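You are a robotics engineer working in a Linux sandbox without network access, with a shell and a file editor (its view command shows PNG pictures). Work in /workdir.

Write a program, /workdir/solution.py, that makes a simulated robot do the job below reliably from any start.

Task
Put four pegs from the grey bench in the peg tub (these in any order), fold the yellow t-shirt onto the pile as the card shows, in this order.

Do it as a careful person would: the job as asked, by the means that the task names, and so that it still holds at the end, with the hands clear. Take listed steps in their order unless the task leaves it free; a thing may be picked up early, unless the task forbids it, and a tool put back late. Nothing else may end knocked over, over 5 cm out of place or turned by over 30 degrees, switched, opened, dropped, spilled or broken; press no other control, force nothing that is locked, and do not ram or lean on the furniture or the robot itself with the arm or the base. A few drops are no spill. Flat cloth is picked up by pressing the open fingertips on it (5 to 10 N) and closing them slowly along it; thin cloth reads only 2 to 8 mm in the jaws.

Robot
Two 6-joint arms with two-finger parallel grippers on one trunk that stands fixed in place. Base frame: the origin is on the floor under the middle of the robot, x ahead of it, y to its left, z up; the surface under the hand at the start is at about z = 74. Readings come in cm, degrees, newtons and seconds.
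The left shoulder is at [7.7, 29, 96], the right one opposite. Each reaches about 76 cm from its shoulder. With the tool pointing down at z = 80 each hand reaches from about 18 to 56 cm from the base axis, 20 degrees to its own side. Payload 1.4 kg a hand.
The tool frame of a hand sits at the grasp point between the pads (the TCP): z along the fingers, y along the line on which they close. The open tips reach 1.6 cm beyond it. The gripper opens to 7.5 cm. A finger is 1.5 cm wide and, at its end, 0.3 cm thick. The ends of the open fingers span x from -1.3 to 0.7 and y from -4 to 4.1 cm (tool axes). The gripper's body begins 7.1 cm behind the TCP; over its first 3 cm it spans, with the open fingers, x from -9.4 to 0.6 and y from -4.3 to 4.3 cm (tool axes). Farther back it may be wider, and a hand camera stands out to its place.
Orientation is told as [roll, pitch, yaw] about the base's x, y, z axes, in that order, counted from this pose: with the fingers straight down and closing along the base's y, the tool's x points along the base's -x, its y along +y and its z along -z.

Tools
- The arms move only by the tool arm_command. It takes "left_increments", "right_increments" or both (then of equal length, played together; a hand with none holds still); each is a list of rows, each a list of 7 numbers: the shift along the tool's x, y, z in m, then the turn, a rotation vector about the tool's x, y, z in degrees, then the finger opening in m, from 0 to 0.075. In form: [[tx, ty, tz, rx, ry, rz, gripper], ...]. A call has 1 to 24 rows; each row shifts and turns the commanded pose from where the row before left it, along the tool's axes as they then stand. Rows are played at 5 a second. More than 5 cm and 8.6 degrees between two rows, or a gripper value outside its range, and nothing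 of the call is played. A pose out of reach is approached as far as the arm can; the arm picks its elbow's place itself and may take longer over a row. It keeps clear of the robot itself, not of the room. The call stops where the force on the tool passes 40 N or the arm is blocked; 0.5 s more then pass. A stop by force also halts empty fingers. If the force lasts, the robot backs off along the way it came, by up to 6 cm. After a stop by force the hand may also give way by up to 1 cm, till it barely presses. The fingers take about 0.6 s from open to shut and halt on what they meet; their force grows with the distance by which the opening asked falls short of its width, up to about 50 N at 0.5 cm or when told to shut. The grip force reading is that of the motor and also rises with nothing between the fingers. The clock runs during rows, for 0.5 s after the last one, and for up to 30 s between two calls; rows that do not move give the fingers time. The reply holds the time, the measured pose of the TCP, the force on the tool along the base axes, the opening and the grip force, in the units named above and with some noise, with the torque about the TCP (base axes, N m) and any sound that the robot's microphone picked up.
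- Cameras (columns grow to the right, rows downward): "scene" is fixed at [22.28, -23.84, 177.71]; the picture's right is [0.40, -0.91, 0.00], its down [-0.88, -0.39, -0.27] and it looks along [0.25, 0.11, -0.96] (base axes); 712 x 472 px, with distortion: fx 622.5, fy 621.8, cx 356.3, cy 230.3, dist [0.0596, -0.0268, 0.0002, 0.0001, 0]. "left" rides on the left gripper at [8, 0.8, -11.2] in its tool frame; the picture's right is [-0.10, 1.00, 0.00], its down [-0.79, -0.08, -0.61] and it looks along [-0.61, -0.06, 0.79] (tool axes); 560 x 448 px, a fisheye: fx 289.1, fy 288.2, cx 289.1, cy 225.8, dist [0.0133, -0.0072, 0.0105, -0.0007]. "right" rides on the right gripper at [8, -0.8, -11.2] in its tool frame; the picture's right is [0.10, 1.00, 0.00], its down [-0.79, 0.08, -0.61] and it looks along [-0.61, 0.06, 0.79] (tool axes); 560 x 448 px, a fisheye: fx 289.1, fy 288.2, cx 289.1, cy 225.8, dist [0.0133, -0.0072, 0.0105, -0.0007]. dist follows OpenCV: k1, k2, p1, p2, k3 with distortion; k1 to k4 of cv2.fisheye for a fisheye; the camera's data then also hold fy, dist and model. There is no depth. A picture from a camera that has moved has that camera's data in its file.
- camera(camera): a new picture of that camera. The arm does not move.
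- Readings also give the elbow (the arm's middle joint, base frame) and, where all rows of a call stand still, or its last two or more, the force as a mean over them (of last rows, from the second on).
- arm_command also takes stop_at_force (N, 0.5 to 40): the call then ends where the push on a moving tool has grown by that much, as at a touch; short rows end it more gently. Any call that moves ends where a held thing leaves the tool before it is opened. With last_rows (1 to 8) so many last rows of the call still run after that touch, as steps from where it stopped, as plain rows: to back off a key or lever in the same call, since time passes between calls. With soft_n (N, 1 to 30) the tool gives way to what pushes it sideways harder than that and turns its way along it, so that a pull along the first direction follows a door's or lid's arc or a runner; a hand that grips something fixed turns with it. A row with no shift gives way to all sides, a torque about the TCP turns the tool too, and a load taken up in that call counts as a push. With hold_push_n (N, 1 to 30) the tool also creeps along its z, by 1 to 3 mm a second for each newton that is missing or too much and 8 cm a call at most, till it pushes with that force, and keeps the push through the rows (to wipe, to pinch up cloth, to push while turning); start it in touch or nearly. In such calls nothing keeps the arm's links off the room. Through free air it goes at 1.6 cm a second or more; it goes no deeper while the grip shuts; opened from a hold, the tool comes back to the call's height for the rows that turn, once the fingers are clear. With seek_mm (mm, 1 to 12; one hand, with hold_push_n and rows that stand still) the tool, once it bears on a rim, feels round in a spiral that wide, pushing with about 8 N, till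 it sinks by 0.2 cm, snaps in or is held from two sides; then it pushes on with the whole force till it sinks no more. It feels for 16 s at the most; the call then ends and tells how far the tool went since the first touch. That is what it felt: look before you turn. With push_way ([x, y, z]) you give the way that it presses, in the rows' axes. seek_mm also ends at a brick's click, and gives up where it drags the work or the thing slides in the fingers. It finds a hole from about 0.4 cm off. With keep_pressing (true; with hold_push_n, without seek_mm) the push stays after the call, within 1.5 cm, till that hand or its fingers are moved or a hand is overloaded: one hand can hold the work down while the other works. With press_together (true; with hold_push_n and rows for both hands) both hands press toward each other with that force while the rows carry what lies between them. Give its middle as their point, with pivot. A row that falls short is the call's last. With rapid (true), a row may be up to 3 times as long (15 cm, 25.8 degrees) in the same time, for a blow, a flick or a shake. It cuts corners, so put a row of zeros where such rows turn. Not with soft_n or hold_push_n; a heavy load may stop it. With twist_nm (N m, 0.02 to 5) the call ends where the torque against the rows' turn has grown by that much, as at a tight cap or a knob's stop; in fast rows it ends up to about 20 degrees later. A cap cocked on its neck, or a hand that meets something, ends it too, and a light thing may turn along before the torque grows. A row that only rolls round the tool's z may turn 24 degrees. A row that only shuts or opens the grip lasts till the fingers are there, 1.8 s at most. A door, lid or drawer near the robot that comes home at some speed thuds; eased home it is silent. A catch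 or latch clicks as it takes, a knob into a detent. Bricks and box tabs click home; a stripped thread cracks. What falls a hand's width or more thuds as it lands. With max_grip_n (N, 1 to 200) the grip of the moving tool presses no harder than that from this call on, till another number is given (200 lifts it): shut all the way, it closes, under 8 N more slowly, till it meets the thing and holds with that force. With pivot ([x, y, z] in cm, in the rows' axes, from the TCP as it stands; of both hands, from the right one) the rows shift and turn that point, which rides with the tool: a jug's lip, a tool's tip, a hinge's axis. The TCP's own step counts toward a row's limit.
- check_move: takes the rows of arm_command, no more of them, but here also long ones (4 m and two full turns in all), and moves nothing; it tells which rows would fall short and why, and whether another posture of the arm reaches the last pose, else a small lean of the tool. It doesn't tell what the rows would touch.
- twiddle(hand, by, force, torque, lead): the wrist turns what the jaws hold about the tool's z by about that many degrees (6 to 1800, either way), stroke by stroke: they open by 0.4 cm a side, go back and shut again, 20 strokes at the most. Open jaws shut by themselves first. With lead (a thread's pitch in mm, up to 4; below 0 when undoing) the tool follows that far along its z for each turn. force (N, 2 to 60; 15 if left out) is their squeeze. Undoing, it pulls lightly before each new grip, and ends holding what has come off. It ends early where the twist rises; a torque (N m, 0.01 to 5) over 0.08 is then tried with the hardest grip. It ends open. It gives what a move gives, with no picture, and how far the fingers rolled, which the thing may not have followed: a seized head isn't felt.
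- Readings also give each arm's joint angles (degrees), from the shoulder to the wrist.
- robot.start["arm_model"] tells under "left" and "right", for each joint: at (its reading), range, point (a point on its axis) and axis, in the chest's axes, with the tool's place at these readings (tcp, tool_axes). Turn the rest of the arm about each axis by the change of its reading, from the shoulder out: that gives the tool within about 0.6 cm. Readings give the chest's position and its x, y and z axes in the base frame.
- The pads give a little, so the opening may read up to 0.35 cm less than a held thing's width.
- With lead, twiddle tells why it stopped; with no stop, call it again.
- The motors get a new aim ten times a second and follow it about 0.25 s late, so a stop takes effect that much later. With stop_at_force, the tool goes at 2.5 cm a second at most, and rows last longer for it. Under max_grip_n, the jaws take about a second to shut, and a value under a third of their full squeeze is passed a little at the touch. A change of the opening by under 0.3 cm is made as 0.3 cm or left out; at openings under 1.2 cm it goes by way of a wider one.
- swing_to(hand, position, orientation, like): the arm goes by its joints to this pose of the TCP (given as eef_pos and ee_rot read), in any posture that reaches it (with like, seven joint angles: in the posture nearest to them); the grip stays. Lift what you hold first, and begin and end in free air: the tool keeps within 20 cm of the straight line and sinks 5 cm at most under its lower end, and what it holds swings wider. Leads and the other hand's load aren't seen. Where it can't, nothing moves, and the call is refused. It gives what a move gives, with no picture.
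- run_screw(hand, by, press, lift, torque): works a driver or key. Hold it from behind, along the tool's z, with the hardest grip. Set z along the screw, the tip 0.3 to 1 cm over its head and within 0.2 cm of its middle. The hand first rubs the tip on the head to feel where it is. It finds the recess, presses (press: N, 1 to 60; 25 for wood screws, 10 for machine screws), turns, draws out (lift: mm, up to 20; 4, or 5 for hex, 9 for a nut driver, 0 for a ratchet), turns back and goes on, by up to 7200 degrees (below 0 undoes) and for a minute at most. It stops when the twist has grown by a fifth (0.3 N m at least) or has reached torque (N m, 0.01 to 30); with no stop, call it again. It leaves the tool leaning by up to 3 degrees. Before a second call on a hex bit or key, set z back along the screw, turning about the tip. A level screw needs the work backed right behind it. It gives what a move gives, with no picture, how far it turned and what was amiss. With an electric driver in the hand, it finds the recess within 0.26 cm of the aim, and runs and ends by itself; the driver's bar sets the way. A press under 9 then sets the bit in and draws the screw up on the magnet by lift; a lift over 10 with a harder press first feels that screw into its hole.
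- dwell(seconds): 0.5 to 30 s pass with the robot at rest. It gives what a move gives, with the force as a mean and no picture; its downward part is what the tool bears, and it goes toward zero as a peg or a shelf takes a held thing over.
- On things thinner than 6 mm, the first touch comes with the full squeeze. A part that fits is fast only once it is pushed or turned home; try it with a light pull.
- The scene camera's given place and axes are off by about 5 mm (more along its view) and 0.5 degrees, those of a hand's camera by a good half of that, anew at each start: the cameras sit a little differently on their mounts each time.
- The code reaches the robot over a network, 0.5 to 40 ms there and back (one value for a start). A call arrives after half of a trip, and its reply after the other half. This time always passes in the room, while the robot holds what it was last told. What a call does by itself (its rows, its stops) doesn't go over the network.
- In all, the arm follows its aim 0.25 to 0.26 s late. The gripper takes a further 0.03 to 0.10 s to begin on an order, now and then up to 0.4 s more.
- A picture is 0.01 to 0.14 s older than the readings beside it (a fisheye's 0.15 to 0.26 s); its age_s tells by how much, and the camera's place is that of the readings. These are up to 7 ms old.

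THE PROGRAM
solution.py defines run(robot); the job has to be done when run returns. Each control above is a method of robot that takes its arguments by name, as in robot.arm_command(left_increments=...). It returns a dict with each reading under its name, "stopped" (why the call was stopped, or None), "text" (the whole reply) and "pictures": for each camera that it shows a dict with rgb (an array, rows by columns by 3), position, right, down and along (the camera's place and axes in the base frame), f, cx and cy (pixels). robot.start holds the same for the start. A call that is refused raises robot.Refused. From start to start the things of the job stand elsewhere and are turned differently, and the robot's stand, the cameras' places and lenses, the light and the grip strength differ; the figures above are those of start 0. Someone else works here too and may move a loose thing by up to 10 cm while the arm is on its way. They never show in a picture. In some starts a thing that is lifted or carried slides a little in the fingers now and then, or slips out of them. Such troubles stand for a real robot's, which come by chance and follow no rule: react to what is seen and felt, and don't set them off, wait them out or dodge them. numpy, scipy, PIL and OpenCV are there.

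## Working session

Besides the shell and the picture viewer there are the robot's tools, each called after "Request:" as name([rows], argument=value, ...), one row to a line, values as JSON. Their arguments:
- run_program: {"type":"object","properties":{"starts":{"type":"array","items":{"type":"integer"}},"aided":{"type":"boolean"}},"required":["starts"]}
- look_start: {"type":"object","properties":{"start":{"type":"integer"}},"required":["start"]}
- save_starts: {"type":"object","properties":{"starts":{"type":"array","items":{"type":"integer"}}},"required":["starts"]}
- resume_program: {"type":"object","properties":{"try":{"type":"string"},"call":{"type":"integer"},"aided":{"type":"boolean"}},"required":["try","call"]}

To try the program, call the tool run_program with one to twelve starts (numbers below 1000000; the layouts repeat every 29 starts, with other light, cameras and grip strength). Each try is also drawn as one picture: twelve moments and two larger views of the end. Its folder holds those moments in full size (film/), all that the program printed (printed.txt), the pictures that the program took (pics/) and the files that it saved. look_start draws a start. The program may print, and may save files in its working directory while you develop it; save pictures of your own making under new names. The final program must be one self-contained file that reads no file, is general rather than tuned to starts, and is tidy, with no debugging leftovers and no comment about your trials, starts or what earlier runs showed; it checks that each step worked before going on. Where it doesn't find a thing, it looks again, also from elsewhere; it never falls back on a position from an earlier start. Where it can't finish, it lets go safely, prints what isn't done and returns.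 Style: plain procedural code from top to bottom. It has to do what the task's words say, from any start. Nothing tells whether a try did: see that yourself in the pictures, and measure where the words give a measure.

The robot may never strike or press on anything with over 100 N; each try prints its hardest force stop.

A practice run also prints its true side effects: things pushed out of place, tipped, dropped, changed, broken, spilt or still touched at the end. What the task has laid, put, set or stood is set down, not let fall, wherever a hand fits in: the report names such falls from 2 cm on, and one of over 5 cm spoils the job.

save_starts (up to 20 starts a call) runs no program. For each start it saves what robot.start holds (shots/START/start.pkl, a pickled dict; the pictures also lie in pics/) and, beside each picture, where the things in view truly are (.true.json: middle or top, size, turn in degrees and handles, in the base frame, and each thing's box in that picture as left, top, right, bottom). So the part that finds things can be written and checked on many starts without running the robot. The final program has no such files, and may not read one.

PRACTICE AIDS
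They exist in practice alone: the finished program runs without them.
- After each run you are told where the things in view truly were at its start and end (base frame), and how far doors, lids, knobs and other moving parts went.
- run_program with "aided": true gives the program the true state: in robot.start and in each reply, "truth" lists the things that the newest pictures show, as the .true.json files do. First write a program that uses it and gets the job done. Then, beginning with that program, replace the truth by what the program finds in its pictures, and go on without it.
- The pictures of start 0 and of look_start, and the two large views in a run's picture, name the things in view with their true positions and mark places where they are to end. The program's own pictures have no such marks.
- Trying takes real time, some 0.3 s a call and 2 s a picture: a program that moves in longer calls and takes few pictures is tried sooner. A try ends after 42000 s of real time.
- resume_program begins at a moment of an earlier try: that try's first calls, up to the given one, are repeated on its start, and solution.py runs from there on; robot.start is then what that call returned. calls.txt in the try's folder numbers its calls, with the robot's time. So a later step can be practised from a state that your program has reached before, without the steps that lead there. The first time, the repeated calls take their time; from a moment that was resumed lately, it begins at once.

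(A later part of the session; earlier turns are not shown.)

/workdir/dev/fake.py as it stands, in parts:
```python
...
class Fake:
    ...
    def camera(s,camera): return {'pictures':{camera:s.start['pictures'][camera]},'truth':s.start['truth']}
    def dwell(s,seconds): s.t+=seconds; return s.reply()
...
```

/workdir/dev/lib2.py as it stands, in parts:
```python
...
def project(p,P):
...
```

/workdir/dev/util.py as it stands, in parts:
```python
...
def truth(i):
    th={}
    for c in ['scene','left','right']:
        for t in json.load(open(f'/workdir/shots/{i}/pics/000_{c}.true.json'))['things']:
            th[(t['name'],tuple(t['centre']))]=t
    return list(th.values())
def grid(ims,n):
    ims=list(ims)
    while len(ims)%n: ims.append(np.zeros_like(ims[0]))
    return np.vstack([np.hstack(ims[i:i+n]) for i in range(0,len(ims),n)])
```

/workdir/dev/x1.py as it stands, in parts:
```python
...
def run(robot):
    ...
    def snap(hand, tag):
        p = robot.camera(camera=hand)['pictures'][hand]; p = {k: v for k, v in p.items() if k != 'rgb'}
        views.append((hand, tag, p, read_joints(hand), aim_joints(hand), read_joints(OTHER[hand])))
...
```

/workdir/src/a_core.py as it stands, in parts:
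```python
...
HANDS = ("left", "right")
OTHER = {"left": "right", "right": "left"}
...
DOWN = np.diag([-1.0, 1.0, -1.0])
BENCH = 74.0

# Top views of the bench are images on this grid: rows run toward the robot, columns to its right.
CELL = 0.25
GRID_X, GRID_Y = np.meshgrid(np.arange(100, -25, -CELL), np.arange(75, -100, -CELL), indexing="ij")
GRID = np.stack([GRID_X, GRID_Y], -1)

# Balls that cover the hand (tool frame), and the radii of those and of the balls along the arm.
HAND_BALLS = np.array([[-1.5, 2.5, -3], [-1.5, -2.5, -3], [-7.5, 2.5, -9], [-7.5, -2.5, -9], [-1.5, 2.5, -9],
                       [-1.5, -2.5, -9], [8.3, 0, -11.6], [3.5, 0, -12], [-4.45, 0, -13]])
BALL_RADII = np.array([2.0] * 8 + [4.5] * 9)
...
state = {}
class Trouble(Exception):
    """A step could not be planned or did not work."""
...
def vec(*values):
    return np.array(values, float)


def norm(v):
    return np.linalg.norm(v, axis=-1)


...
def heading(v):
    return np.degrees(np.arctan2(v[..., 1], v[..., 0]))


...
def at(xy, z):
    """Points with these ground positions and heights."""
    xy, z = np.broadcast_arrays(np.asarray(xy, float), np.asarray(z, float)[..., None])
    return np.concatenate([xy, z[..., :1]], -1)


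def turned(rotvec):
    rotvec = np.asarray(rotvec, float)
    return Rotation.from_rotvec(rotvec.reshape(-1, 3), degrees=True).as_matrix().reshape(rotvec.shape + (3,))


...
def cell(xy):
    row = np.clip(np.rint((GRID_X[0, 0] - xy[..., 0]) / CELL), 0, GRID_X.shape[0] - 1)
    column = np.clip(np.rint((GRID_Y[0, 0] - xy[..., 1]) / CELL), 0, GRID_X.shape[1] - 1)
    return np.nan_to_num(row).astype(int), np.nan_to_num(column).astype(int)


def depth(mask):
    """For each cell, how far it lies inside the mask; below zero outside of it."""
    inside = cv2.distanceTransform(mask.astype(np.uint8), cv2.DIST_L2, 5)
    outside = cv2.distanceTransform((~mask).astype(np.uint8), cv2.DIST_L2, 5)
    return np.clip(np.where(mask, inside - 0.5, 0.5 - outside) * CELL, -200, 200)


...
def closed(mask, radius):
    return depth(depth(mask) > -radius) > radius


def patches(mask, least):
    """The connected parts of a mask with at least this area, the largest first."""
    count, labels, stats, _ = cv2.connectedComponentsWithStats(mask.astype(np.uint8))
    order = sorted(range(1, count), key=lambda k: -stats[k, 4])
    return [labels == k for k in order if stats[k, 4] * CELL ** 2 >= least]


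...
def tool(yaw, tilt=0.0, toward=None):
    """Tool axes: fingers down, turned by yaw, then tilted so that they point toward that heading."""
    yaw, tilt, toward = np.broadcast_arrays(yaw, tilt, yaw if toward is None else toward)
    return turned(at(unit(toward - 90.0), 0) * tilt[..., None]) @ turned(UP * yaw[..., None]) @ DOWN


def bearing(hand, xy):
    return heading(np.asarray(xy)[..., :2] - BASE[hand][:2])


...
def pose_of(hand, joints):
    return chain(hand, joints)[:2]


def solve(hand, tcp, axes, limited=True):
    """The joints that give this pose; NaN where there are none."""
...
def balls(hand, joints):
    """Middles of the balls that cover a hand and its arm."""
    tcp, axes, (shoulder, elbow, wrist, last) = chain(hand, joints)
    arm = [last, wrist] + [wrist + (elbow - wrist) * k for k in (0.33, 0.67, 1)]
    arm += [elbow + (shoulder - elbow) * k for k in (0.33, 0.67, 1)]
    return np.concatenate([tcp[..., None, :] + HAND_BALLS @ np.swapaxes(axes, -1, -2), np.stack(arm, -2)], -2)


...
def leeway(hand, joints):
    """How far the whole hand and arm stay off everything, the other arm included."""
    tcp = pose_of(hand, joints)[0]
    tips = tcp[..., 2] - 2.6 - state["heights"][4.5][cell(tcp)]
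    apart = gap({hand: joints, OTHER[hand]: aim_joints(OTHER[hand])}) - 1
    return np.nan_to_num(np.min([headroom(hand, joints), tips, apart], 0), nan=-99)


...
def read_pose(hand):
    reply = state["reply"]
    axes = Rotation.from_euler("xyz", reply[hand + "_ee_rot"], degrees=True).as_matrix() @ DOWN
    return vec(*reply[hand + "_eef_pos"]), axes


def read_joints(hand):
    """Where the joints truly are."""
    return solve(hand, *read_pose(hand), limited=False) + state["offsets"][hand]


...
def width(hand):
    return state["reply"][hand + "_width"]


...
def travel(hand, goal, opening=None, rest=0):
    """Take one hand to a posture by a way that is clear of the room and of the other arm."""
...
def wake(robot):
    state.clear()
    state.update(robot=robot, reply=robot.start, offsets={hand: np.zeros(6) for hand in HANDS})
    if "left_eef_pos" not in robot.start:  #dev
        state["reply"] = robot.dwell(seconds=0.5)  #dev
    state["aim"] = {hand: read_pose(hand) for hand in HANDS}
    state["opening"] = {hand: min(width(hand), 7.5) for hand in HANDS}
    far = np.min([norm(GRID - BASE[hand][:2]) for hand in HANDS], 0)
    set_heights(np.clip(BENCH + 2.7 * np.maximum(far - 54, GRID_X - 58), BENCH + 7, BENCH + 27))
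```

```bash
cd /workdir; cat > dev/an10.py <<'E'
import sys,pickle,glob,numpy as np,cv2
sys.path.insert(0,'dev')
def load(st,run='010'):
    d=f'runs/{run}_start{st}'
    views,pegs=pickle.load(open(d+'/views.pkl','rb'))
    pics=[p for p in sorted(glob.glob(d+'/pics/*.png')) if '/000_' not in p]
    assert len(pics)==len(views),(len(pics),len(views))
    out=[]
    for p,(h,tag,cam,rj,aj,oj) in zip(pics,views):
        cam=dict(cam); cam['rgb']=cv2.imread(p)[...,::-1].copy(); out.append((h,tag,cam,rj,aj,oj))
    return out,pegs
if __name__=='__main__':
    for st in (0,2,9):
        V,pegs=load(st)
        for a,b in zip(V,V[1:]):
            if a[1]=='quick':
                g=[cv2.cvtColor(v[2]['rgb'],cv2.COLOR_RGB2GRAY).astype(np.float32)[:170,80:480] for v in (a,b)]
                s,_=cv2.phaseCorrelate(*g)
                print(st,a[0],np.round(s,1),'dq',np.round(b[3]-a[3],2),'read-aim',np.round(b[3]-b[4],2),a[2].get('age_s'))
    print(V[0][2].keys())
E
python3 dev/an10.py
```

```text
0 right [-1.4  0.8] dq [ 0.03  0.1  -0.14  0.14  0.01  0.03] read-aim [ 0.06  0.23 -0.22 -0.21 -0.03 -0.09] 0.184
0 right [-5.9  5.4] dq [ 0.02  0.09  0.21  0.01 -0.03  0.11] read-aim [-0.02 -0.32  0.2  -0.32  0.03  0.31] 0.197
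0 right [ 0.1 -7.7] dq [-0.   -0.08 -0.38  0.06 -0.   -0.  ] read-aim [-0.02  0.16 -0.04 -0.12 -0.24 -0.41] 0.187
0 right [13.   0.3] dq [ 0.   -0.32  0.11 -0.87 -0.07 -0.02] read-aim [ 0.09  0.25 -0.4   0.66  0.32 -0.24] 0.191
0 right [  4.4 -15.8] dq [ 0.03 -0.03 -0.2   0.03  0.01  0.02] read-aim [-0.13  0.45 -0.36  0.51 -0.03  0.21] 0.204
0 right [ 0.2 -0.6] dq [-0.03 -0.06  0.02 -0.03 -0.08 -0.01] read-aim [-0.07  0.48 -0.4  -0.16  0.    0.36] 0.192
0 right [0.3 2.5] dq [-0.02  0.05 -0.05  0.07 -0.08 -0.  ] read-aim [-0.03  0.18 -0.14  0.23  0.1  -0.14] 0.175
0 right [-0.5 20.9] dq [ 0.03  0.03 -0.11  0.08  0.11  0.03] read-aim [-0.05  0.92 -2.03  1.51 -0.05  0.29] 0.196
0 left [-3.1 10.8] dq [ 0.01  0.03 -0.02  0.09  0.    0.01] read-aim [ 0.08  0.01  0.17 -0.38 -0.23 -0.18] 0.244
0 left [4.2 0.4] dq [-0.06  0.19 -0.25  0.06  0.   -0.16] read-aim [ 0.04 -0.13 -0.05  0.27 -0.04  0.38] 0.243
0 left [-0.2  0.8] dq [-0.01 -0.02  0.04 -0.02 -0.   -0.01] read-aim [ 0.12 -0.31  0.47 -0.29  0.05 -0.03] 0.239
0 left [ 0.3 -0.2] dq [ 0.01 -0.02  0.05 -0.03  0.03 -0.18] read-aim [0.06 0.   0.06 0.14 0.17 0.19] 0.229
0 left [-0.2 -0.3] dq [-0.03 -0.04 -0.   -0.03 -0.08 -0.01] read-aim [ 0.23  0.02  0.3  -0.32  0.04  0.75] 0.24
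0 left [ 0.1 -0. ] dq [-0.03  0.05 -0.05  0.07 -0.05  0.08] read-aim [ 0.13 -0.06  0.02  0.03  0.16 -0.02] 0.246
0 left [-2.1 -0.8] dq [-0.01 -0.12  0.23 -0.21 -0.1  -0.01] read-aim [ 0.04 -0.37  0.33 -0.16 -0.2   0.28] 0.234
2 right [-0.2  0. ] dq [ 0.02  0.05 -0.1   0.15  0.    0.02] read-aim [-0.32 -0.11  0.15 -0.24 -0.05 -0.29] 0.18
2 right [0.4 1.2] dq [ 0.02  0.05 -0.09  0.04  0.    0.02] read-aim [-0.13 -0.13 -0.04  0.16  0.    0.3 ] 0.179
2 right [0.7 0.4] dq [-0.05 -0.13 -0.02  0.05  0.03  0.04] read-aim [ 0.72 -0.08 -0.14  0.02  0.32  0.39] 0.168
2 right [ 0.8 -0. ] dq [ 0.02 -0.05  0.1  -0.09  0.09  0.02] read-aim [-0.17 -0.8   1.53 -0.82  0.18 -0.54] 0.191
2 right [0.1 0.1] dq [ 0.08  0.04  0.03 -0.07  0.06 -0.11] read-aim [-0.07 -0.01  0.3   0.01  0.12  0.34] 0.191
2 right [ 0.2 -0.4] dq [ 0.01 -0.09  0.08  0.02  0.    0.  ] read-aim [ 0.12  0.07 -0.03  0.11 -0.13  0.63] 0.179
2 right [-1.3 -0. ] dq [-0.03 -0.04  0.04 -0.08 -0.08 -0.03] read-aim [ 0.08 -0.22  0.24 -0.16  0.23 -0.32] 0.181
2 right [1.5 0.5] dq [ 0.01  0.03 -0.06  0.03  0.    0.01] read-aim [-0.07 -0.94  1.95 -1.1  -0.28  0.26] 0.178
2 left [0.7 5.6] dq [ 0.02 -0.    0.03 -0.02  0.    0.02] read-aim [ 0.17 -0.02 -0.32 -2.76  0.11  0.09] 0.203
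2 left [-1.3 -0.2] dq [-0.01 -0.    0.02 -0.02  0.    0.09] read-aim [-0.03 -0.32  0.08 -0.12 -0.04  0.19] 0.202
2 left [-1.1 -0.5] dq [ 0.01 -0.02  0.01  0.01 -0.    0.01] read-aim [ 0.05  0.06 -0.24  0.32 -0.04 -0.23] 0.219
2 left [ 0.1 -4.5] dq [ 0.   -0.02  0.05 -0.03  0.    0.  ] read-aim [ 0.02  0.09  0.23 -0.01 -0.25  0.42] 0.218
2 left [-0.3 -0.9] dq [-0.07 -0.02 -0.02 -0.02 -0.06  0.05] read-aim [ 0.11  0.35 -0.06 -0.16 -0.19  0.42] 0.195
2 left [ 1.4 -0.7] dq [ 0.04 -0.01  0.01 -0.    0.01  0.04] read-aim [ 0.18  0.13  0.05 -0.11  0.18 -0.19] 0.221
2 left [-1.2 -7.4] dq [ 0.05 -0.09 -0.06  0.05  0.    0.05] read-aim [-0.02 -0.58  0.68 -0.59  0.    0.3 ] 0.218
9 right [-4.1  7.6] dq [ 0.01  0.1  -0.14  0.14  0.    0.01] read-aim [-0.15 -0.15 -0.15  0.21 -0.13 -0.16] 0.228
9 right [0.4 1. ] dq [-0.01 -0.05  0.05 -0.05 -0.09 -0.01] read-aim [-0.04 -0.19  0.19 -0.08 -0.14  0.34] 0.209
9 right [0.1 3.4] dq [ 0.05 -0.07 -0.03  0.1  -0.02 -0.04] read-aim [ 0.2  -0.11  0.23 -0.32  0.24 -0.27] 0.223
9 right [ 0.1 -0.2] dq [-0.01  0.03  0.02  0.03  0.04 -0.01] read-aim [-0.25 -0.44  0.36  0.04  0.04 -0.54] 0.207
9 right [0.5 0.3] dq [-0.01 -0.01  0.04 -0.03 -0.   -0.01] read-aim [-0.15 -0.01  0.32 -0.1  -0.09  0.03] 0.222
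9 right [-1.  -0.1] dq [-0.03 -0.06  0.06 -0.06 -0.08 -0.01] read-aim [ 0.01  0.41 -0.43  0.22 -0.12  0.37] 0.236
9 right [-0.4  0.1] dq [ 0.04  0.05 -0.07  0.09  0.08  0.04] read-aim [ 0.07 -0.17  0.25 -0.15  0.29 -0.37] 0.217
9 right [ 3.5 -0.5] dq [ 0.02 -0.04  0.08 -0.04  0.    0.02] read-aim [ 0.19  0.23 -1.09  0.46 -0.06  0.38] 0.231
9 left [-0.3 10.3] dq [ 0.1   0.09 -0.18  0.28 -0.   -0.  ] read-aim [-0.06 -0.13  0.7  -0.88 -0.01 -0.04] 0.244
9 left [ 7.2 -0.7] dq [ 0.    0.    0.04 -0.04  0.    0.  ] read-aim [-0.08 -0.45  0.56 -0.33 -0.22  0.25] 0.258
9 left [-0.8 -0.3] dq [-0.01  0.02 -0.03  0.01 -0.   -0.01] read-aim [ 0.04 -0.32  0.21 -0.16 -0.13 -0.23] 0.249
9 left [-1.3  2.7] dq [ 0.17 -0.07  0.07 -0.1   0.12  0.06] read-aim [ 0.1   0.03 -0.04  0.31  0.18  0.49] 0.23
9 left [ 0.1 -4.4] dq [-0.    0.03 -0.06  0.03 -0.   -0.  ] read-aim [-0.15 -0.11  0.74 -0.91 -0.24  0.33] 0.244
9 left [-0.1  0.7] dq [-0.04  0.06 -0.1   0.1  -0.08 -0.02] read-aim [ 0.2   0.09 -0.19  0.03  0.05 -0.17] 0.238
9 left [ 0.5 -0.2] dq [ 0.01  0.03 -0.06  0.03  0.    0.01] read-aim [-0.   -1.16  1.48 -0.52 -0.3   0.32] 0.242
dict_keys(['position', 'right', 'down', 'along', 'f', 'cx', 'cy', 'fy', 'dist', 'model', 'age_s', 'rgb'])
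```

```bash
cd /workdir
cat > dev/sheet2.py <<'E'
import sys; sys.path.insert(0,'dev')
from an10 import *; import util
ims=[]
for st in map(int,sys.argv[1:]):
    V,_=load(st)
    ims+=[cv2.resize(v[2]['rgb'],(336,269),interpolation=cv2.INTER_AREA) for v in V if v[1]=='survey']
cv2.imwrite('tmp/s.png',util.grid(ims,5)[...,::-1])
E
python3 dev/sheet2.py 0 16
```

```text
(no output)
```

View /workdir/tmp/s.png

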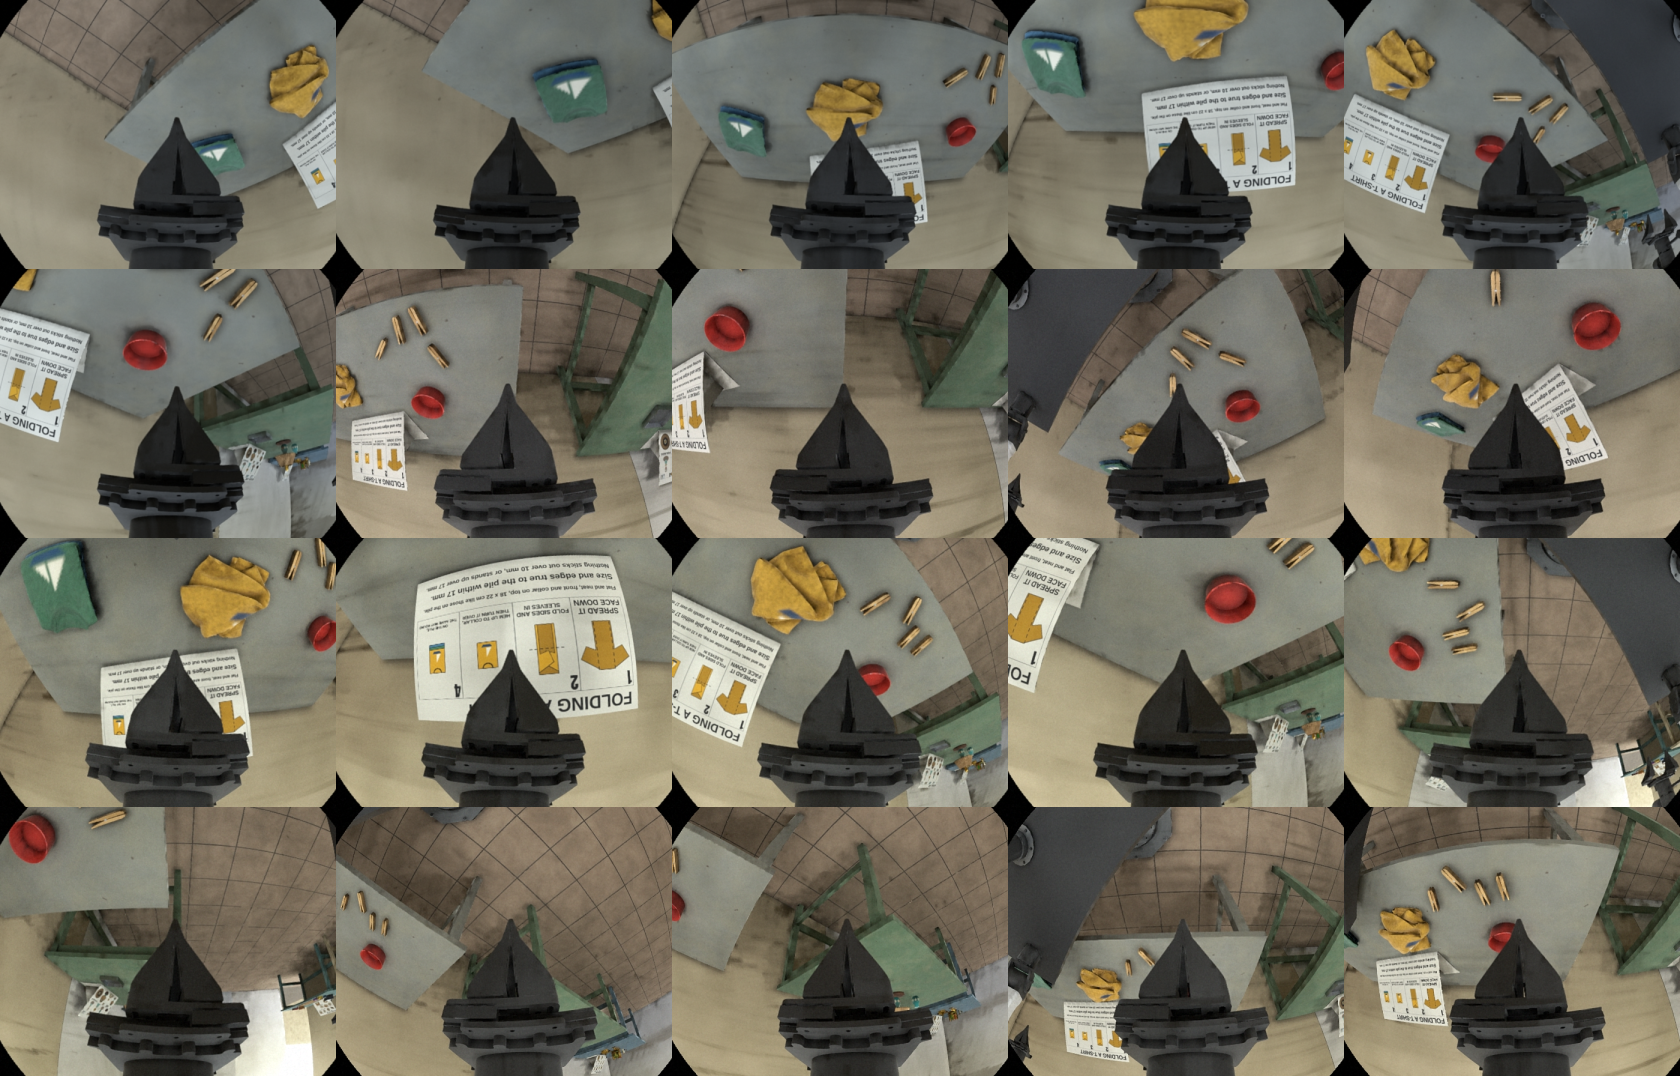

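```bash
cd /workdir; cat > dev/an10b.py <<'E'
import sys; sys.path.insert(0,'dev')
from an10 import *; import util
for st in (0,1,2,3,4,5,9,12,16,21,27,28):
    V,pegs=load(st); P=np.array([p['centre'] for p in pegs]); T=util.truth(st)
    c=np.mean([t['centre'][:2] for t in T if t['name'] in('peg','peg tub')],0)
    X,Y=np.meshgrid(np.arange(-9,9,.5),np.arange(-9,9,.5)); pts=np.stack([X+c[0],Y+c[1],X*0+74],-1)
    for h in('right','left'):
        o=[]
        for v in V:
            if v[0]==h and v[1]=='cal':
                uv=util.project(v[2],pts).astype(np.float32); im=cv2.remap(v[2]['rgb'],uv[...,0],uv[...,1],1)[uv[...,1]<185]
                if len(im)>300: o.append(np.median(im.reshape(-1,3),0).astype(int).tolist())
        print(st,h[0],str(o).replace(', ',',')[:150])
for st in range(29):
    T=util.truth(st); print(st,[(t['name'][:9],np.round(t['centre'][:2]).astype(int).tolist(),round(t.get('yaw',0))) for t in T if t['name']!='peg'][:6]) if st in(0,3,4,21,28) else None
print(sorted({t['name'] for t in util.truth(0)}))
E
python3 dev/an10b.py
```

```text
0 r [[118,124,121],[111,117,114],[123,129,126],[111,117,113],[110,115,112],[123,129,126],[127,134,131],[100,106,102]]
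0 l [[115,116,109],[113,113,106],[120,120,112],[114,115,107],[137,137,130],[115,115,109],[114,114,107]]
1 r [[122,119,108],[108,105,95],[116,114,104],[116,114,104],[103,98,89],[110,107,97],[112,109,99],[104,99,89]]
1 l [[132,130,114],[131,127,111],[134,130,114],[140,138,121],[136,134,118],[138,136,119],[137,135,119],[130,127,111]]
2 r [[128,126,118],[117,115,108],[124,121,114],[118,115,108],[106,104,96],[116,114,107],[111,109,102],[122,119,111]]
2 l [[117,119,111],[125,127,119],[127,130,122],[128,130,120],[136,138,127],[122,123,114],[130,132,123]]
3 r [[134,135,123],[120,121,109],[126,127,114],[126,127,114],[118,119,107],[128,128,116],[134,135,122],[118,119,107]]
3 l [[142,141,126],[141,140,125],[139,137,123],[131,129,115],[148,146,131],[149,148,132],[142,141,125]]
4 r [[155,152,138],[129,127,114],[157,155,139],[136,136,121],[144,143,128],[148,147,132],[148,146,132],[132,130,116]]
4 l [[139,134,117],[139,135,118],[153,148,130],[147,142,125],[145,141,123],[151,146,129],[155,150,131],[144,140,122]]
5 r [[129,131,127],[137,140,135],[151,155,150],[135,138,132],[130,132,127],[142,145,140],[153,156,150],[140,143,137]]
5 l [[149,148,141],[154,152,143],[164,162,153],[158,157,150],[160,158,150],[163,161,153],[153,151,145],[147,146,138]]
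9 r [[136,140,134],[131,134,129],[145,141,134],[128,132,126],[132,134,128],[137,139,133],[139,142,135],[125,129,124]]
9 l [[149,150,147],[139,141,138],[156,158,154],[139,141,138],[142,144,141],[165,168,164],[145,147,144]]
12 r [[138,138,125],[120,119,108],[130,129,116],[119,118,106],[130,129,116],[130,130,117],[144,144,130],[129,128,116]]
12 l [[147,148,137],[127,128,117],[132,134,124],[127,129,119],[131,133,122],[142,144,132],[137,139,128],[130,131,121]]
16 r [[134,135,121],[125,126,112],[138,139,124],[126,127,112],[128,129,115],[143,144,129],[119,120,107]]
16 l [[130,129,113],[119,118,105],[134,133,116],[134,133,118],[136,135,118],[122,121,107],[141,140,124],[128,126,110]]
21 r [[80,92,98],[80,92,98],[81,92,98],[81,93,98],[86,98,104],[90,103,109],[83,94,100]]
21 l [[135,140,140],[120,124,123],[135,140,141],[125,129,129],[132,136,136],[140,145,146],[126,131,131],[122,126,125]]
27 r [[162,169,173],[134,140,145],[158,165,169],[139,145,147],[156,163,167],[141,148,151],[139,145,149]]
27 l [[149,156,160],[143,149,153],[163,170,175],[147,153,156],[158,165,168],[144,150,154],[147,154,158],[149,156,159]]
28 r [[149,157,152],[176,186,179],[188,198,191],[173,182,176],[146,154,148],[148,157,151],[174,183,176],[148,157,151]]
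28 l [[229,231,221],[186,188,179],[204,205,195],[222,224,214],[219,221,212],[232,234,224],[232,235,225]]
0 [('peg tub', [60, 7], 25), ('yellow t-', [53, -34], 0)]
3 [('peg tub', [60, 28], -93), ('yellow t-', [49, -7], 0), ('folding c', [74, -4], -80)]
4 [('peg tub', [61, -28], -178), ('yellow t-', [28, -56], 0), ('folded gr', [8, -68], -139), ('folded bl', [7, -69], -142)]
21 [('peg tub', [44, 3], 82), ('yellow t-', [43, -39], 0)]
28 [('peg tub', [55, 43], -12), ('yellow t-', [58, 1], 0), ('folded gr', [49, -29], -94), ('folded bl', [49, -30], -97)]
['peg', 'peg tub', 'yellow t-shirt']
```

```bash
cd /workdir; cat > src/b_sight.py <<'E'
# ---------------------------------------------------------------- seeing

def frame_of(picture):
    return np.stack([picture["right"], picture["down"], picture["along"]], 1)


def snapshot(hand):
    """A picture from a hand at rest, with the motor angles at which it was taken."""
    reply = state["robot"].camera(camera=hand)
    state["truth"] = reply.get("truth")  #dev
    picture = reply["pictures"][hand]
    place, frame = state["mount"][hand]
    axes = frame_of(picture) @ frame.T
    motors = solve(hand, picture["position"] - axes @ place, axes, limited=False)
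    hidden = SHUT_FINGERS if width(hand) < 1.2 else OPEN_FINGERS
    view = dict(picture, hand=hand, motors=motors, hidden=hidden, other=read_joints(OTHER[hand]))
    state.setdefault("views", []).append(dict(view, rgb=None, truth=state["truth"]))  #dev
    return view


def lens(view):
    """Where the camera truly was, and its axes."""
    hand = view["hand"]
    tcp, axes = pose_of(hand, view["motors"] + state["offsets"][hand])
    place, frame = state["mount"][hand]
    return tcp + axes @ place, axes @ frame @ turned(state["skew"][hand])


def pixels(view, points):
    place, frame = lens(view)
    local = (points - place) @ frame
    side = norm(local[..., :2]) + 1e-9
    angle = np.minimum(np.arctan2(side, local[..., 2]), 1.3)
    spread = angle * np.polyval([*view["dist"][::-1], 1], angle ** 2)
    return local[..., :2] * (spread / side)[..., None] * (view["f"], view["fy"]) + (view["cx"], view["cy"])


def clear_field(view):
    """The part of a picture that shows the room and not the robot."""
    clear = np.zeros(view["rgb"].shape[:2], np.uint8)
    cv2.circle(clear, (int(view["cx"]), int(view["cy"])), int(view["f"] * 1.04), 1, -1)
    cv2.fillPoly(clear, [view["hidden"]], 0)
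    middles = balls(OTHER[view["hand"]], view["other"])
    for pixel, size in zip(pixels(view, middles), (BALL_RADII + 3) / norm(middles - lens(view)[0])):
        cv2.circle(clear, tuple(pixel.astype(int).tolist()), int(min(size, 1) * view["f"]), 0, -1)
    return cv2.erode(clear, np.ones((5, 5)), borderValue=0)


def is_grey(colours):
    red, green, blue = np.moveaxis(colours, -1, 0)
    return (abs(red - blue) < 0.11) & (abs(red - green) < 0.075)


def top_view(view, z):
    """A picture laid on the grid at this height: log colours, with the bench at zero, and how well each is seen."""
    place = lens(view)[0]
    points = at(GRID, z)
    where = pixels(view, points).astype(np.float32)
    colours = np.log(cv2.remap(view["rgb"].astype(np.float32), where, None, cv2.INTER_LINEAR) + 4)
    colours = cv2.GaussianBlur(colours, (0, 0), 0.6) - state["tint"][view["hand"]]
    over_plate = place + (points - place) * (place[2] - 92) / (place[2] - z)
    seen = (cv2.remap(clear_field(view), where, None, cv2.INTER_NEAREST) > 0) & (over_plate[..., 0] > 17)
    distance = norm(points - place)
    quality = seen * (place[2] - z) / distance * (30 / np.maximum(distance, 30)) ** 2
    grey = colours[is_grey(colours) & (quality > 0.15), 1]
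    return colours - (np.percentile(grey, 40) if len(grey) else np.log(130)), quality


def mosaic(views, z):
    """One top view made of the best parts of several pictures."""
    colours, quality = top_view(views[0], z)
    for view in views[1:]:
        more, better = top_view(view, z)
        colours = np.where((better > quality)[..., None], more, colours)
        quality = np.maximum(quality, better)
    return colours, quality


def coloured(colours, name):
    red, green, blue = np.moveaxis(colours, -1, 0)
    if name == "red":
        return (red - green > 0.7) & (red - blue > 0.7)
    if name == "yellow":
        return (green - blue > 0.5) & (red > green) & (red - green < 0.6)
    if name == "green":
        return (green - red > 0.25) & (green > blue - 0.05)
    if name == "wood":
        return (red - blue > 0.26) & (red - green < 0.5) & (red > -0.7)
    return is_grey(colours) & (abs(green) < 0.3)


def outline(mask):
    contours = cv2.findContours(mask.astype(np.uint8), cv2.RETR_EXTERNAL, cv2.CHAIN_APPROX_NONE)[0]
    columns, rows = max(contours, key=len)[:, 0].T
    return GRID[rows, columns]


def box_of(mask):
    """Middle, heading of the long side, length and breadth of the smallest rectangle round a mask."""
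    middle, sides, angle = cv2.minAreaRect(outline(mask).astype(np.float32))
    return vec(*middle), angle + 90 * (sides[1] > sides[0]), max(sides) + CELL, min(sides) + CELL


def rim_of(mask, near=0.5, far=2.0):
    """The cells just round a mask."""
    return depth(mask).clip(-far, -near) == depth(mask)


def whole(mask, quality):
    return quality[rim_of(mask, 0, 0.6)].min() > 0.05


def find_tub(view):
    """The middle of the red tub, if this picture shows all of it."""
    colours, quality = top_view(view, BENCH + TUB_HEIGHT / 2)
    for patch in patches(closed(coloured(colours, "red") & (quality > 0), 1), 60)[:1]:
        middle, _, length, breadth = box_of(patch)
        if 9 < breadth < 14 and length < 20 and whole(patch, quality):
            return middle


def find_pegs(view):
    """Middle and heading of each peg that lies by itself on the bench in this picture."""
    colours, quality = top_view(view, PEG_SEEN)
    pegs = []
    for patch in patches(closed(coloured(colours, "wood") & (quality > 0), 0.4), 6):
        if patch.sum() * CELL ** 2 > 26:
            continue
        points = GRID[patch]
        spreads, ways = np.linalg.eigh(np.cov(points.T))
        breadth, length = np.sqrt(12 * spreads)
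        if 6.3 < length < 9.5 and breadth < 3.3 and whole(patch, quality):
            if is_grey(colours[rim_of(patch)]).mean() > 0.55:
                pegs.append((points.mean(0), heading(ways[:, 1])))
    return pegs


def viewpoint(hand, target, height, roll=0.0, least_tilt=0.0):
    """A posture with the TCP at this height whose camera has the target in its clear field."""
    facing = bearing(hand, target)
    axes = tool(facing + roll, np.arange(least_tilt, 71, 5.0), facing)
    sight, place = axes @ vec(-0.26, 0, 0.97), axes @ state["mount"][hand][0]
    joints = solve(hand, at(target, BENCH) - sight * (BENCH - height - place[:, 2:]) / sight[:, 2:] - place, axes)
    joints = joints[leeway(hand, joints) > 2]
    return joints[0] if len(joints) else None


def look_from(hand, joints):
    travel(hand, joints, opening=0, rest=3)
    return snapshot(hand)


# ---------------------------------------------------------------- getting to know the bench and the arms

def learn_tint(views):
    """Take the bench round the tub for grey."""
    found = []
    for view in views:
        colours, quality = top_view(view, BENCH)
        for patch in patches(coloured(colours, "red") & (quality > 0.1), 50)[:1]:
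            found.append(np.median(colours[rim_of(patch, 2, 8) & (quality > 0)], 0))
    if found:
        tint = np.median(found, 0)
        state["tint"][views[0]["hand"]] += tint - tint[1]
    return bool(found)


def calibrate(views):
    """Find the errors of the joints and cameras that make all pictures agree on where the pegs and tub are."""
    sightings = []
    for view in views:
        tub = find_tub(view)
        points = [at(middle, PEG_SEEN) for middle, _ in find_pegs(view)]
        points += [] if tub is None else [at(tub, BENCH + TUB_HEIGHT / 2)]
        if len(points) > 1:
            sightings.append((view, np.array(points)))
    if len(sightings) < 4:
        raise Trouble("the pegs and the tub were not seen well enough")
    marks = max(sightings, key=lambda sighting: len(sighting[1]))[1]
    rays = []
    for view, points in sightings:
        shifts = (marks[:, None] - points).reshape(-1, 3)
        shifts = shifts[abs(shifts[:, 2]) < 0.1]
        misses = norm((marks[:, None] - points - shifts[:, None, None]) * (1, 1, 9))
        misses = misses[(misses.min(1).clip(0, 3).sum(1) + 0.1 * norm(shifts)).argmin()]
        near = misses.min(0) < 2.5
        place, frame = lens(view)
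        rays.append((view, (points[near] - place) @ frame, misses.argmin(0)[near]))

    def misfit(guess):
        for hand, errors in zip(HANDS, guess[:18].reshape(2, 9)):
            state["offsets"][hand], state["skew"][hand] = errors[:6].copy(), errors[6:].copy()
        places = at(guess[18:].reshape(-1, 2), marks[:, 2])
        misses = []
        for view, ways, which in rays:
            place, frame = lens(view)
            ways = ways @ frame.T
            miss = place + ways * (places[which, 2:] - place[2]) / ways[:, 2:] - places[which]
            miss = miss[:, :2] / (0.008 * norm(ways))[:, None] / np.where(places[which, 2:] > PEG_SEEN, 2, 1)
            misses.append((miss / (1 + norm(miss)[:, None] ** 2 / 6) ** 0.4).ravel())
        return np.concatenate(misses + [guess[:18] / np.tile([2, 2, 2, 2, 2, 2, 0.4, 0.4, 0.4], 2)])

    fit = optimize.least_squares(misfit, np.r_[np.zeros(18), marks[:, :2].ravel()], max_nfev=40)
    log("calibrated", len(rays), np.median(abs(misfit(fit.x))), fit.x[:18])  #dev
    misfit(fit.x)


E
python3 - <<'E'
import re
s=open('/workdir/src/a_core.py').read()
s=s.replace("BENCH = 74.0\n","""BENCH = 74.0
PEG_SEEN = BENCH + 1.2
TUB_HEIGHT = 4.5
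TUB_RADIUS = 5.6

# What the hand hides in the picture of its own camera.
SHUT_FINGERS = np.array([[284, 184], [306, 184], [372, 285], [384, 322], [425, 332], [425, 448], [150, 448],
                         [150, 332], [200, 322], [214, 285]])
OPEN_FINGERS = np.array([[205, 170], [390, 165], [505, 305], [480, 448], [110, 448], [95, 315]])
""")
s=s.replace("""    state.update(robot=robot, reply=robot.start, offsets={hand: np.zeros(6) for hand in HANDS})
""","""    state.update(robot=robot, reply=robot.start, offsets={}, skew={}, tint={}, mount={})
    for hand in HANDS:
        state["offsets"][hand], state["skew"][hand], state["tint"][hand] = np.zeros(6), np.zeros(3), np.zeros(3)
        tcp, axes = read_pose(hand)
        picture = robot.start["pictures"][hand]
        state["mount"][hand] = (picture["position"] - tcp) @ axes, axes.T @ frame_of(picture)
""")
s=s.replace('''    if "left_eef_pos" not in robot.start:  #dev
        state["reply"] = robot.dwell(seconds=0.5)  #dev
''','')
open('/workdir/src/a_core.py','w').write(s)
E
cat > dev/off.py <<'E'
"""offline access to src/*"""
import sys,glob,pickle,time,types; sys.path.insert(0,'/workdir/dev')
import util
for f in sorted(glob.glob('/workdir/src/*.py')): exec(compile(open(f).read(),f,'exec'))
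QUIET=[0]
def log(*a):
    if not QUIET[0]: print(*[np.round(x, 1).tolist() if isinstance(x, (np.ndarray, np.floating, float)) else x for x in a])
def boot(st): wake(types.SimpleNamespace(start=pickle.load(open(f'/workdir/shots/{st%29}/start.pkl','rb'))))
def views10(st):
    import an10
    boot(st); V,pegs=an10.load(st); out=[]
    for h,tag,cam,rj,aj,oj in V:
        if tag=='quick': continue
        place,frame=state['mount'][h]; axes=frame_of(cam)@frame.T
        out.append(dict(cam,hand=h,tag=tag,motors=solve(h,cam['position']-axes@place,axes,limited=False),hidden=SHUT_FINGERS,other=oj))
    return out,pegs
def show(colours): return np.clip(np.exp(colours)*130,0,255).astype(np.uint8)
def px(xy):
    r,c=cell(np.asarray(xy,float)[...,:2]); return np.stack([c,r],-1).astype(np.int32)
def save(ims,n,name='s',scale=1):
    im=util.grid(ims,n)
    if scale!=1: im=cv2.resize(im,None,fx=scale,fy=scale,interpolation=cv2.INTER_AREA)
    cv2.imwrite(f'/workdir/tmp/{name}.png',im[...,::-1])
E
cat > dev/t1.py <<'E'
from off import *
ims=[]
for st in (0,1,2,3,4,5,9,12,16,21,27,28):
    V,pegs=views10(st); t0=time.time(); P=np.array([p['centre'][:2] for p in pegs])
    for h in HANDS: learn_tint([v for v in V if v['hand']==h and v['tag']=='survey'])
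    calibrate(V); t1=time.time()-t0; out=[]
    for h in HANDS:
        E=np.array([m-P[norm(P-m).argmin()] for v in V if v['hand']==h for m,a in find_pegs(v)]); med=np.median(E,0)
        out+=[h[0],len(E),med.round(2),np.percentile(norm(E-med),[50,90,100]).round(2)]
    print(st,*out,round(t1,1))
    pickle.dump((state['offsets'],state['skew'],state['tint']),open(f'tmp/cal{st}.pkl','wb'))
    c,q=mosaic([v for v in V if v['tag']=='survey'],74); ims.append(show(c)*(q>0.02)[...,None].astype(np.uint8))
save(ims,4,scale=0.65)
E
python3 dev/t1.py
```

```text
calibrated 20 0.4 [1.9, 1.9, -1.5, -1.2, 0.4, -1.8, -0.5, 0.2, -0.0, 0.6, 1.7, -2.3, -3.0, 0.2, 0.6, 0.3, -0.1, -0.0]
0 l 29 [1.15 0.83] [0.31 0.47 0.56] r 32 [1.3  0.78] [0.4  0.53 1.09] 7.7
calibrated 21 0.3 [2.2, 2.4, -2.2, 4.3, 1.0, 0.5, -0.4, 0.0, -0.1, -0.8, 0.3, -0.1, 0.3, -2.4, -2.7, -0.5, 0.3, -0.0]
1 l 32 [-0.4   0.21] [0.28 2.23 6.17] r 26 [-0.31  0.27] [0.11 0.27 0.37] 7.1
calibrated 20 0.3 [4.9, 0.9, 1.1, 6.5, 1.7, 0.4, -0.5, 0.3, 0.1, 1.9, 1.2, -0.7, -0.2, -1.2, 1.7, -0.2, -0.2, 0.0]
2 l 30 [-1.66  1.25] [0.52 1.58 2.49] r 31 [-1.64  1.34] [0.35 0.65 0.88] 6.3
calibrated 15 0.3 [1.3, -0.2, 0.7, 1.3, 1.2, 1.7, -0.1, 0.0, 0.1, 1.4, 0.8, -1.0, -0.9, 0.6, -4.5, -0.7, -0.4, -0.2]
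3 l 17 [-0.54  0.48] [0.22 0.38 0.44] r 21 [-0.43  0.53] [ 0.16  0.31 47.77] 5.2
calibrated 21 0.4 [0.2, 0.4, -0.2, 0.6, -1.6, 1.5, -0.4, 0.4, 0.2, 1.4, 0.8, -1.0, 0.1, 1.7, 3.9, 0.2, -0.1, 0.2]
4 l 36 [0.08 0.82] [0.28 0.54 0.82] r 37 [0.   0.78] [0.34 0.61 0.77] 6.8
calibrated 22 0.3 [-0.9, 1.1, -0.8, 0.1, -1.0, 2.1, -0.5, 0.1, 0.2, -0.7, 0.6, 0.1, 2.0, 1.1, 0.1, 0.5, 0.2, 0.0]
5 l 36 [-0.49 -0.34] [0.15 0.3  0.57] r 31 [-0.51 -0.39] [0.2  0.36 0.58] 6.6
calibrated 19 0.4 [-1.4, 1.9, -2.1, -1.6, 1.9, 0.0, -0.4, 0.0, 0.0, -3.7, 1.8, -0.2, 3.7, -1.8, 2.4, -0.3, 0.1, 0.2]
9 l 30 [-0.38 -1.28] [0.49 1.13 1.43] r 30 [-0.48 -1.24] [0.46 1.22 1.32] 6.1
calibrated 22 0.3 [2.1, 1.9, -1.8, 1.9, 1.9, 0.3, -0.2, 0.1, 0.1, 0.6, 2.2, -2.8, -0.7, -1.5, -1.8, -0.1, -0.1, -0.1]
12 l 31 [0.07 0.66] [0.39 0.8  0.96] r 29 [0.14 0.67] [0.31 0.57 0.75] 6.8
calibrated 16 0.2 [1.5, -0.0, 1.2, 1.8, 0.2, 0.9, -0.0, -0.2, 0.0, 0.4, 0.1, -0.2, -0.8, -0.6, 0.8, -0.4, -0.1, 0.0]
16 l 17 [0.21 0.59] [0.18 0.5  2.44] r 29 [0.22 0.62] [0.14 0.22 0.28] 5.6
calibrated 19 0.3 [-2.8, 1.4, -0.9, -5.0, 0.1, 3.2, 0.1, 0.2, 0.2, -3.6, 1.5, 1.3, 0.6, -0.2, 0.4, -0.5, 0.3, 0.1]
21 l 25 [-1.03 -1.4 ] [0.9  1.61 1.77] r 25 [-0.99 -1.79] [1.15 1.69 1.96] 6.3
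calibrated 20 0.3 [-1.7, 1.0, -1.5, 0.1, 1.8, 0.9, 0.0, -0.0, -0.1, -2.3, 1.8, -0.2, 3.7, 1.3, 1.2, -0.1, -0.1, 0.0]
27 l 33 [-1.72 -1.68] [0.44 0.72 0.89] r 31 [-1.72 -1.66] [0.32 0.74 0.77] 6.5
calibrated 13 0.3 [-1.5, -0.7, 0.2, -0.8, -0.0, 0.2, -0.0, 0.0, 0.0, -2.5, 0.8, 0.1, 1.8, 0.4, -0.1, 0.1, 0.2, 0.1]
28 l 20 [ 0.54 -0.94] [0.4  0.79 0.9 ] r 21 [ 0.72 -0.61] [0.56 1.21 2.42] 4.9
```

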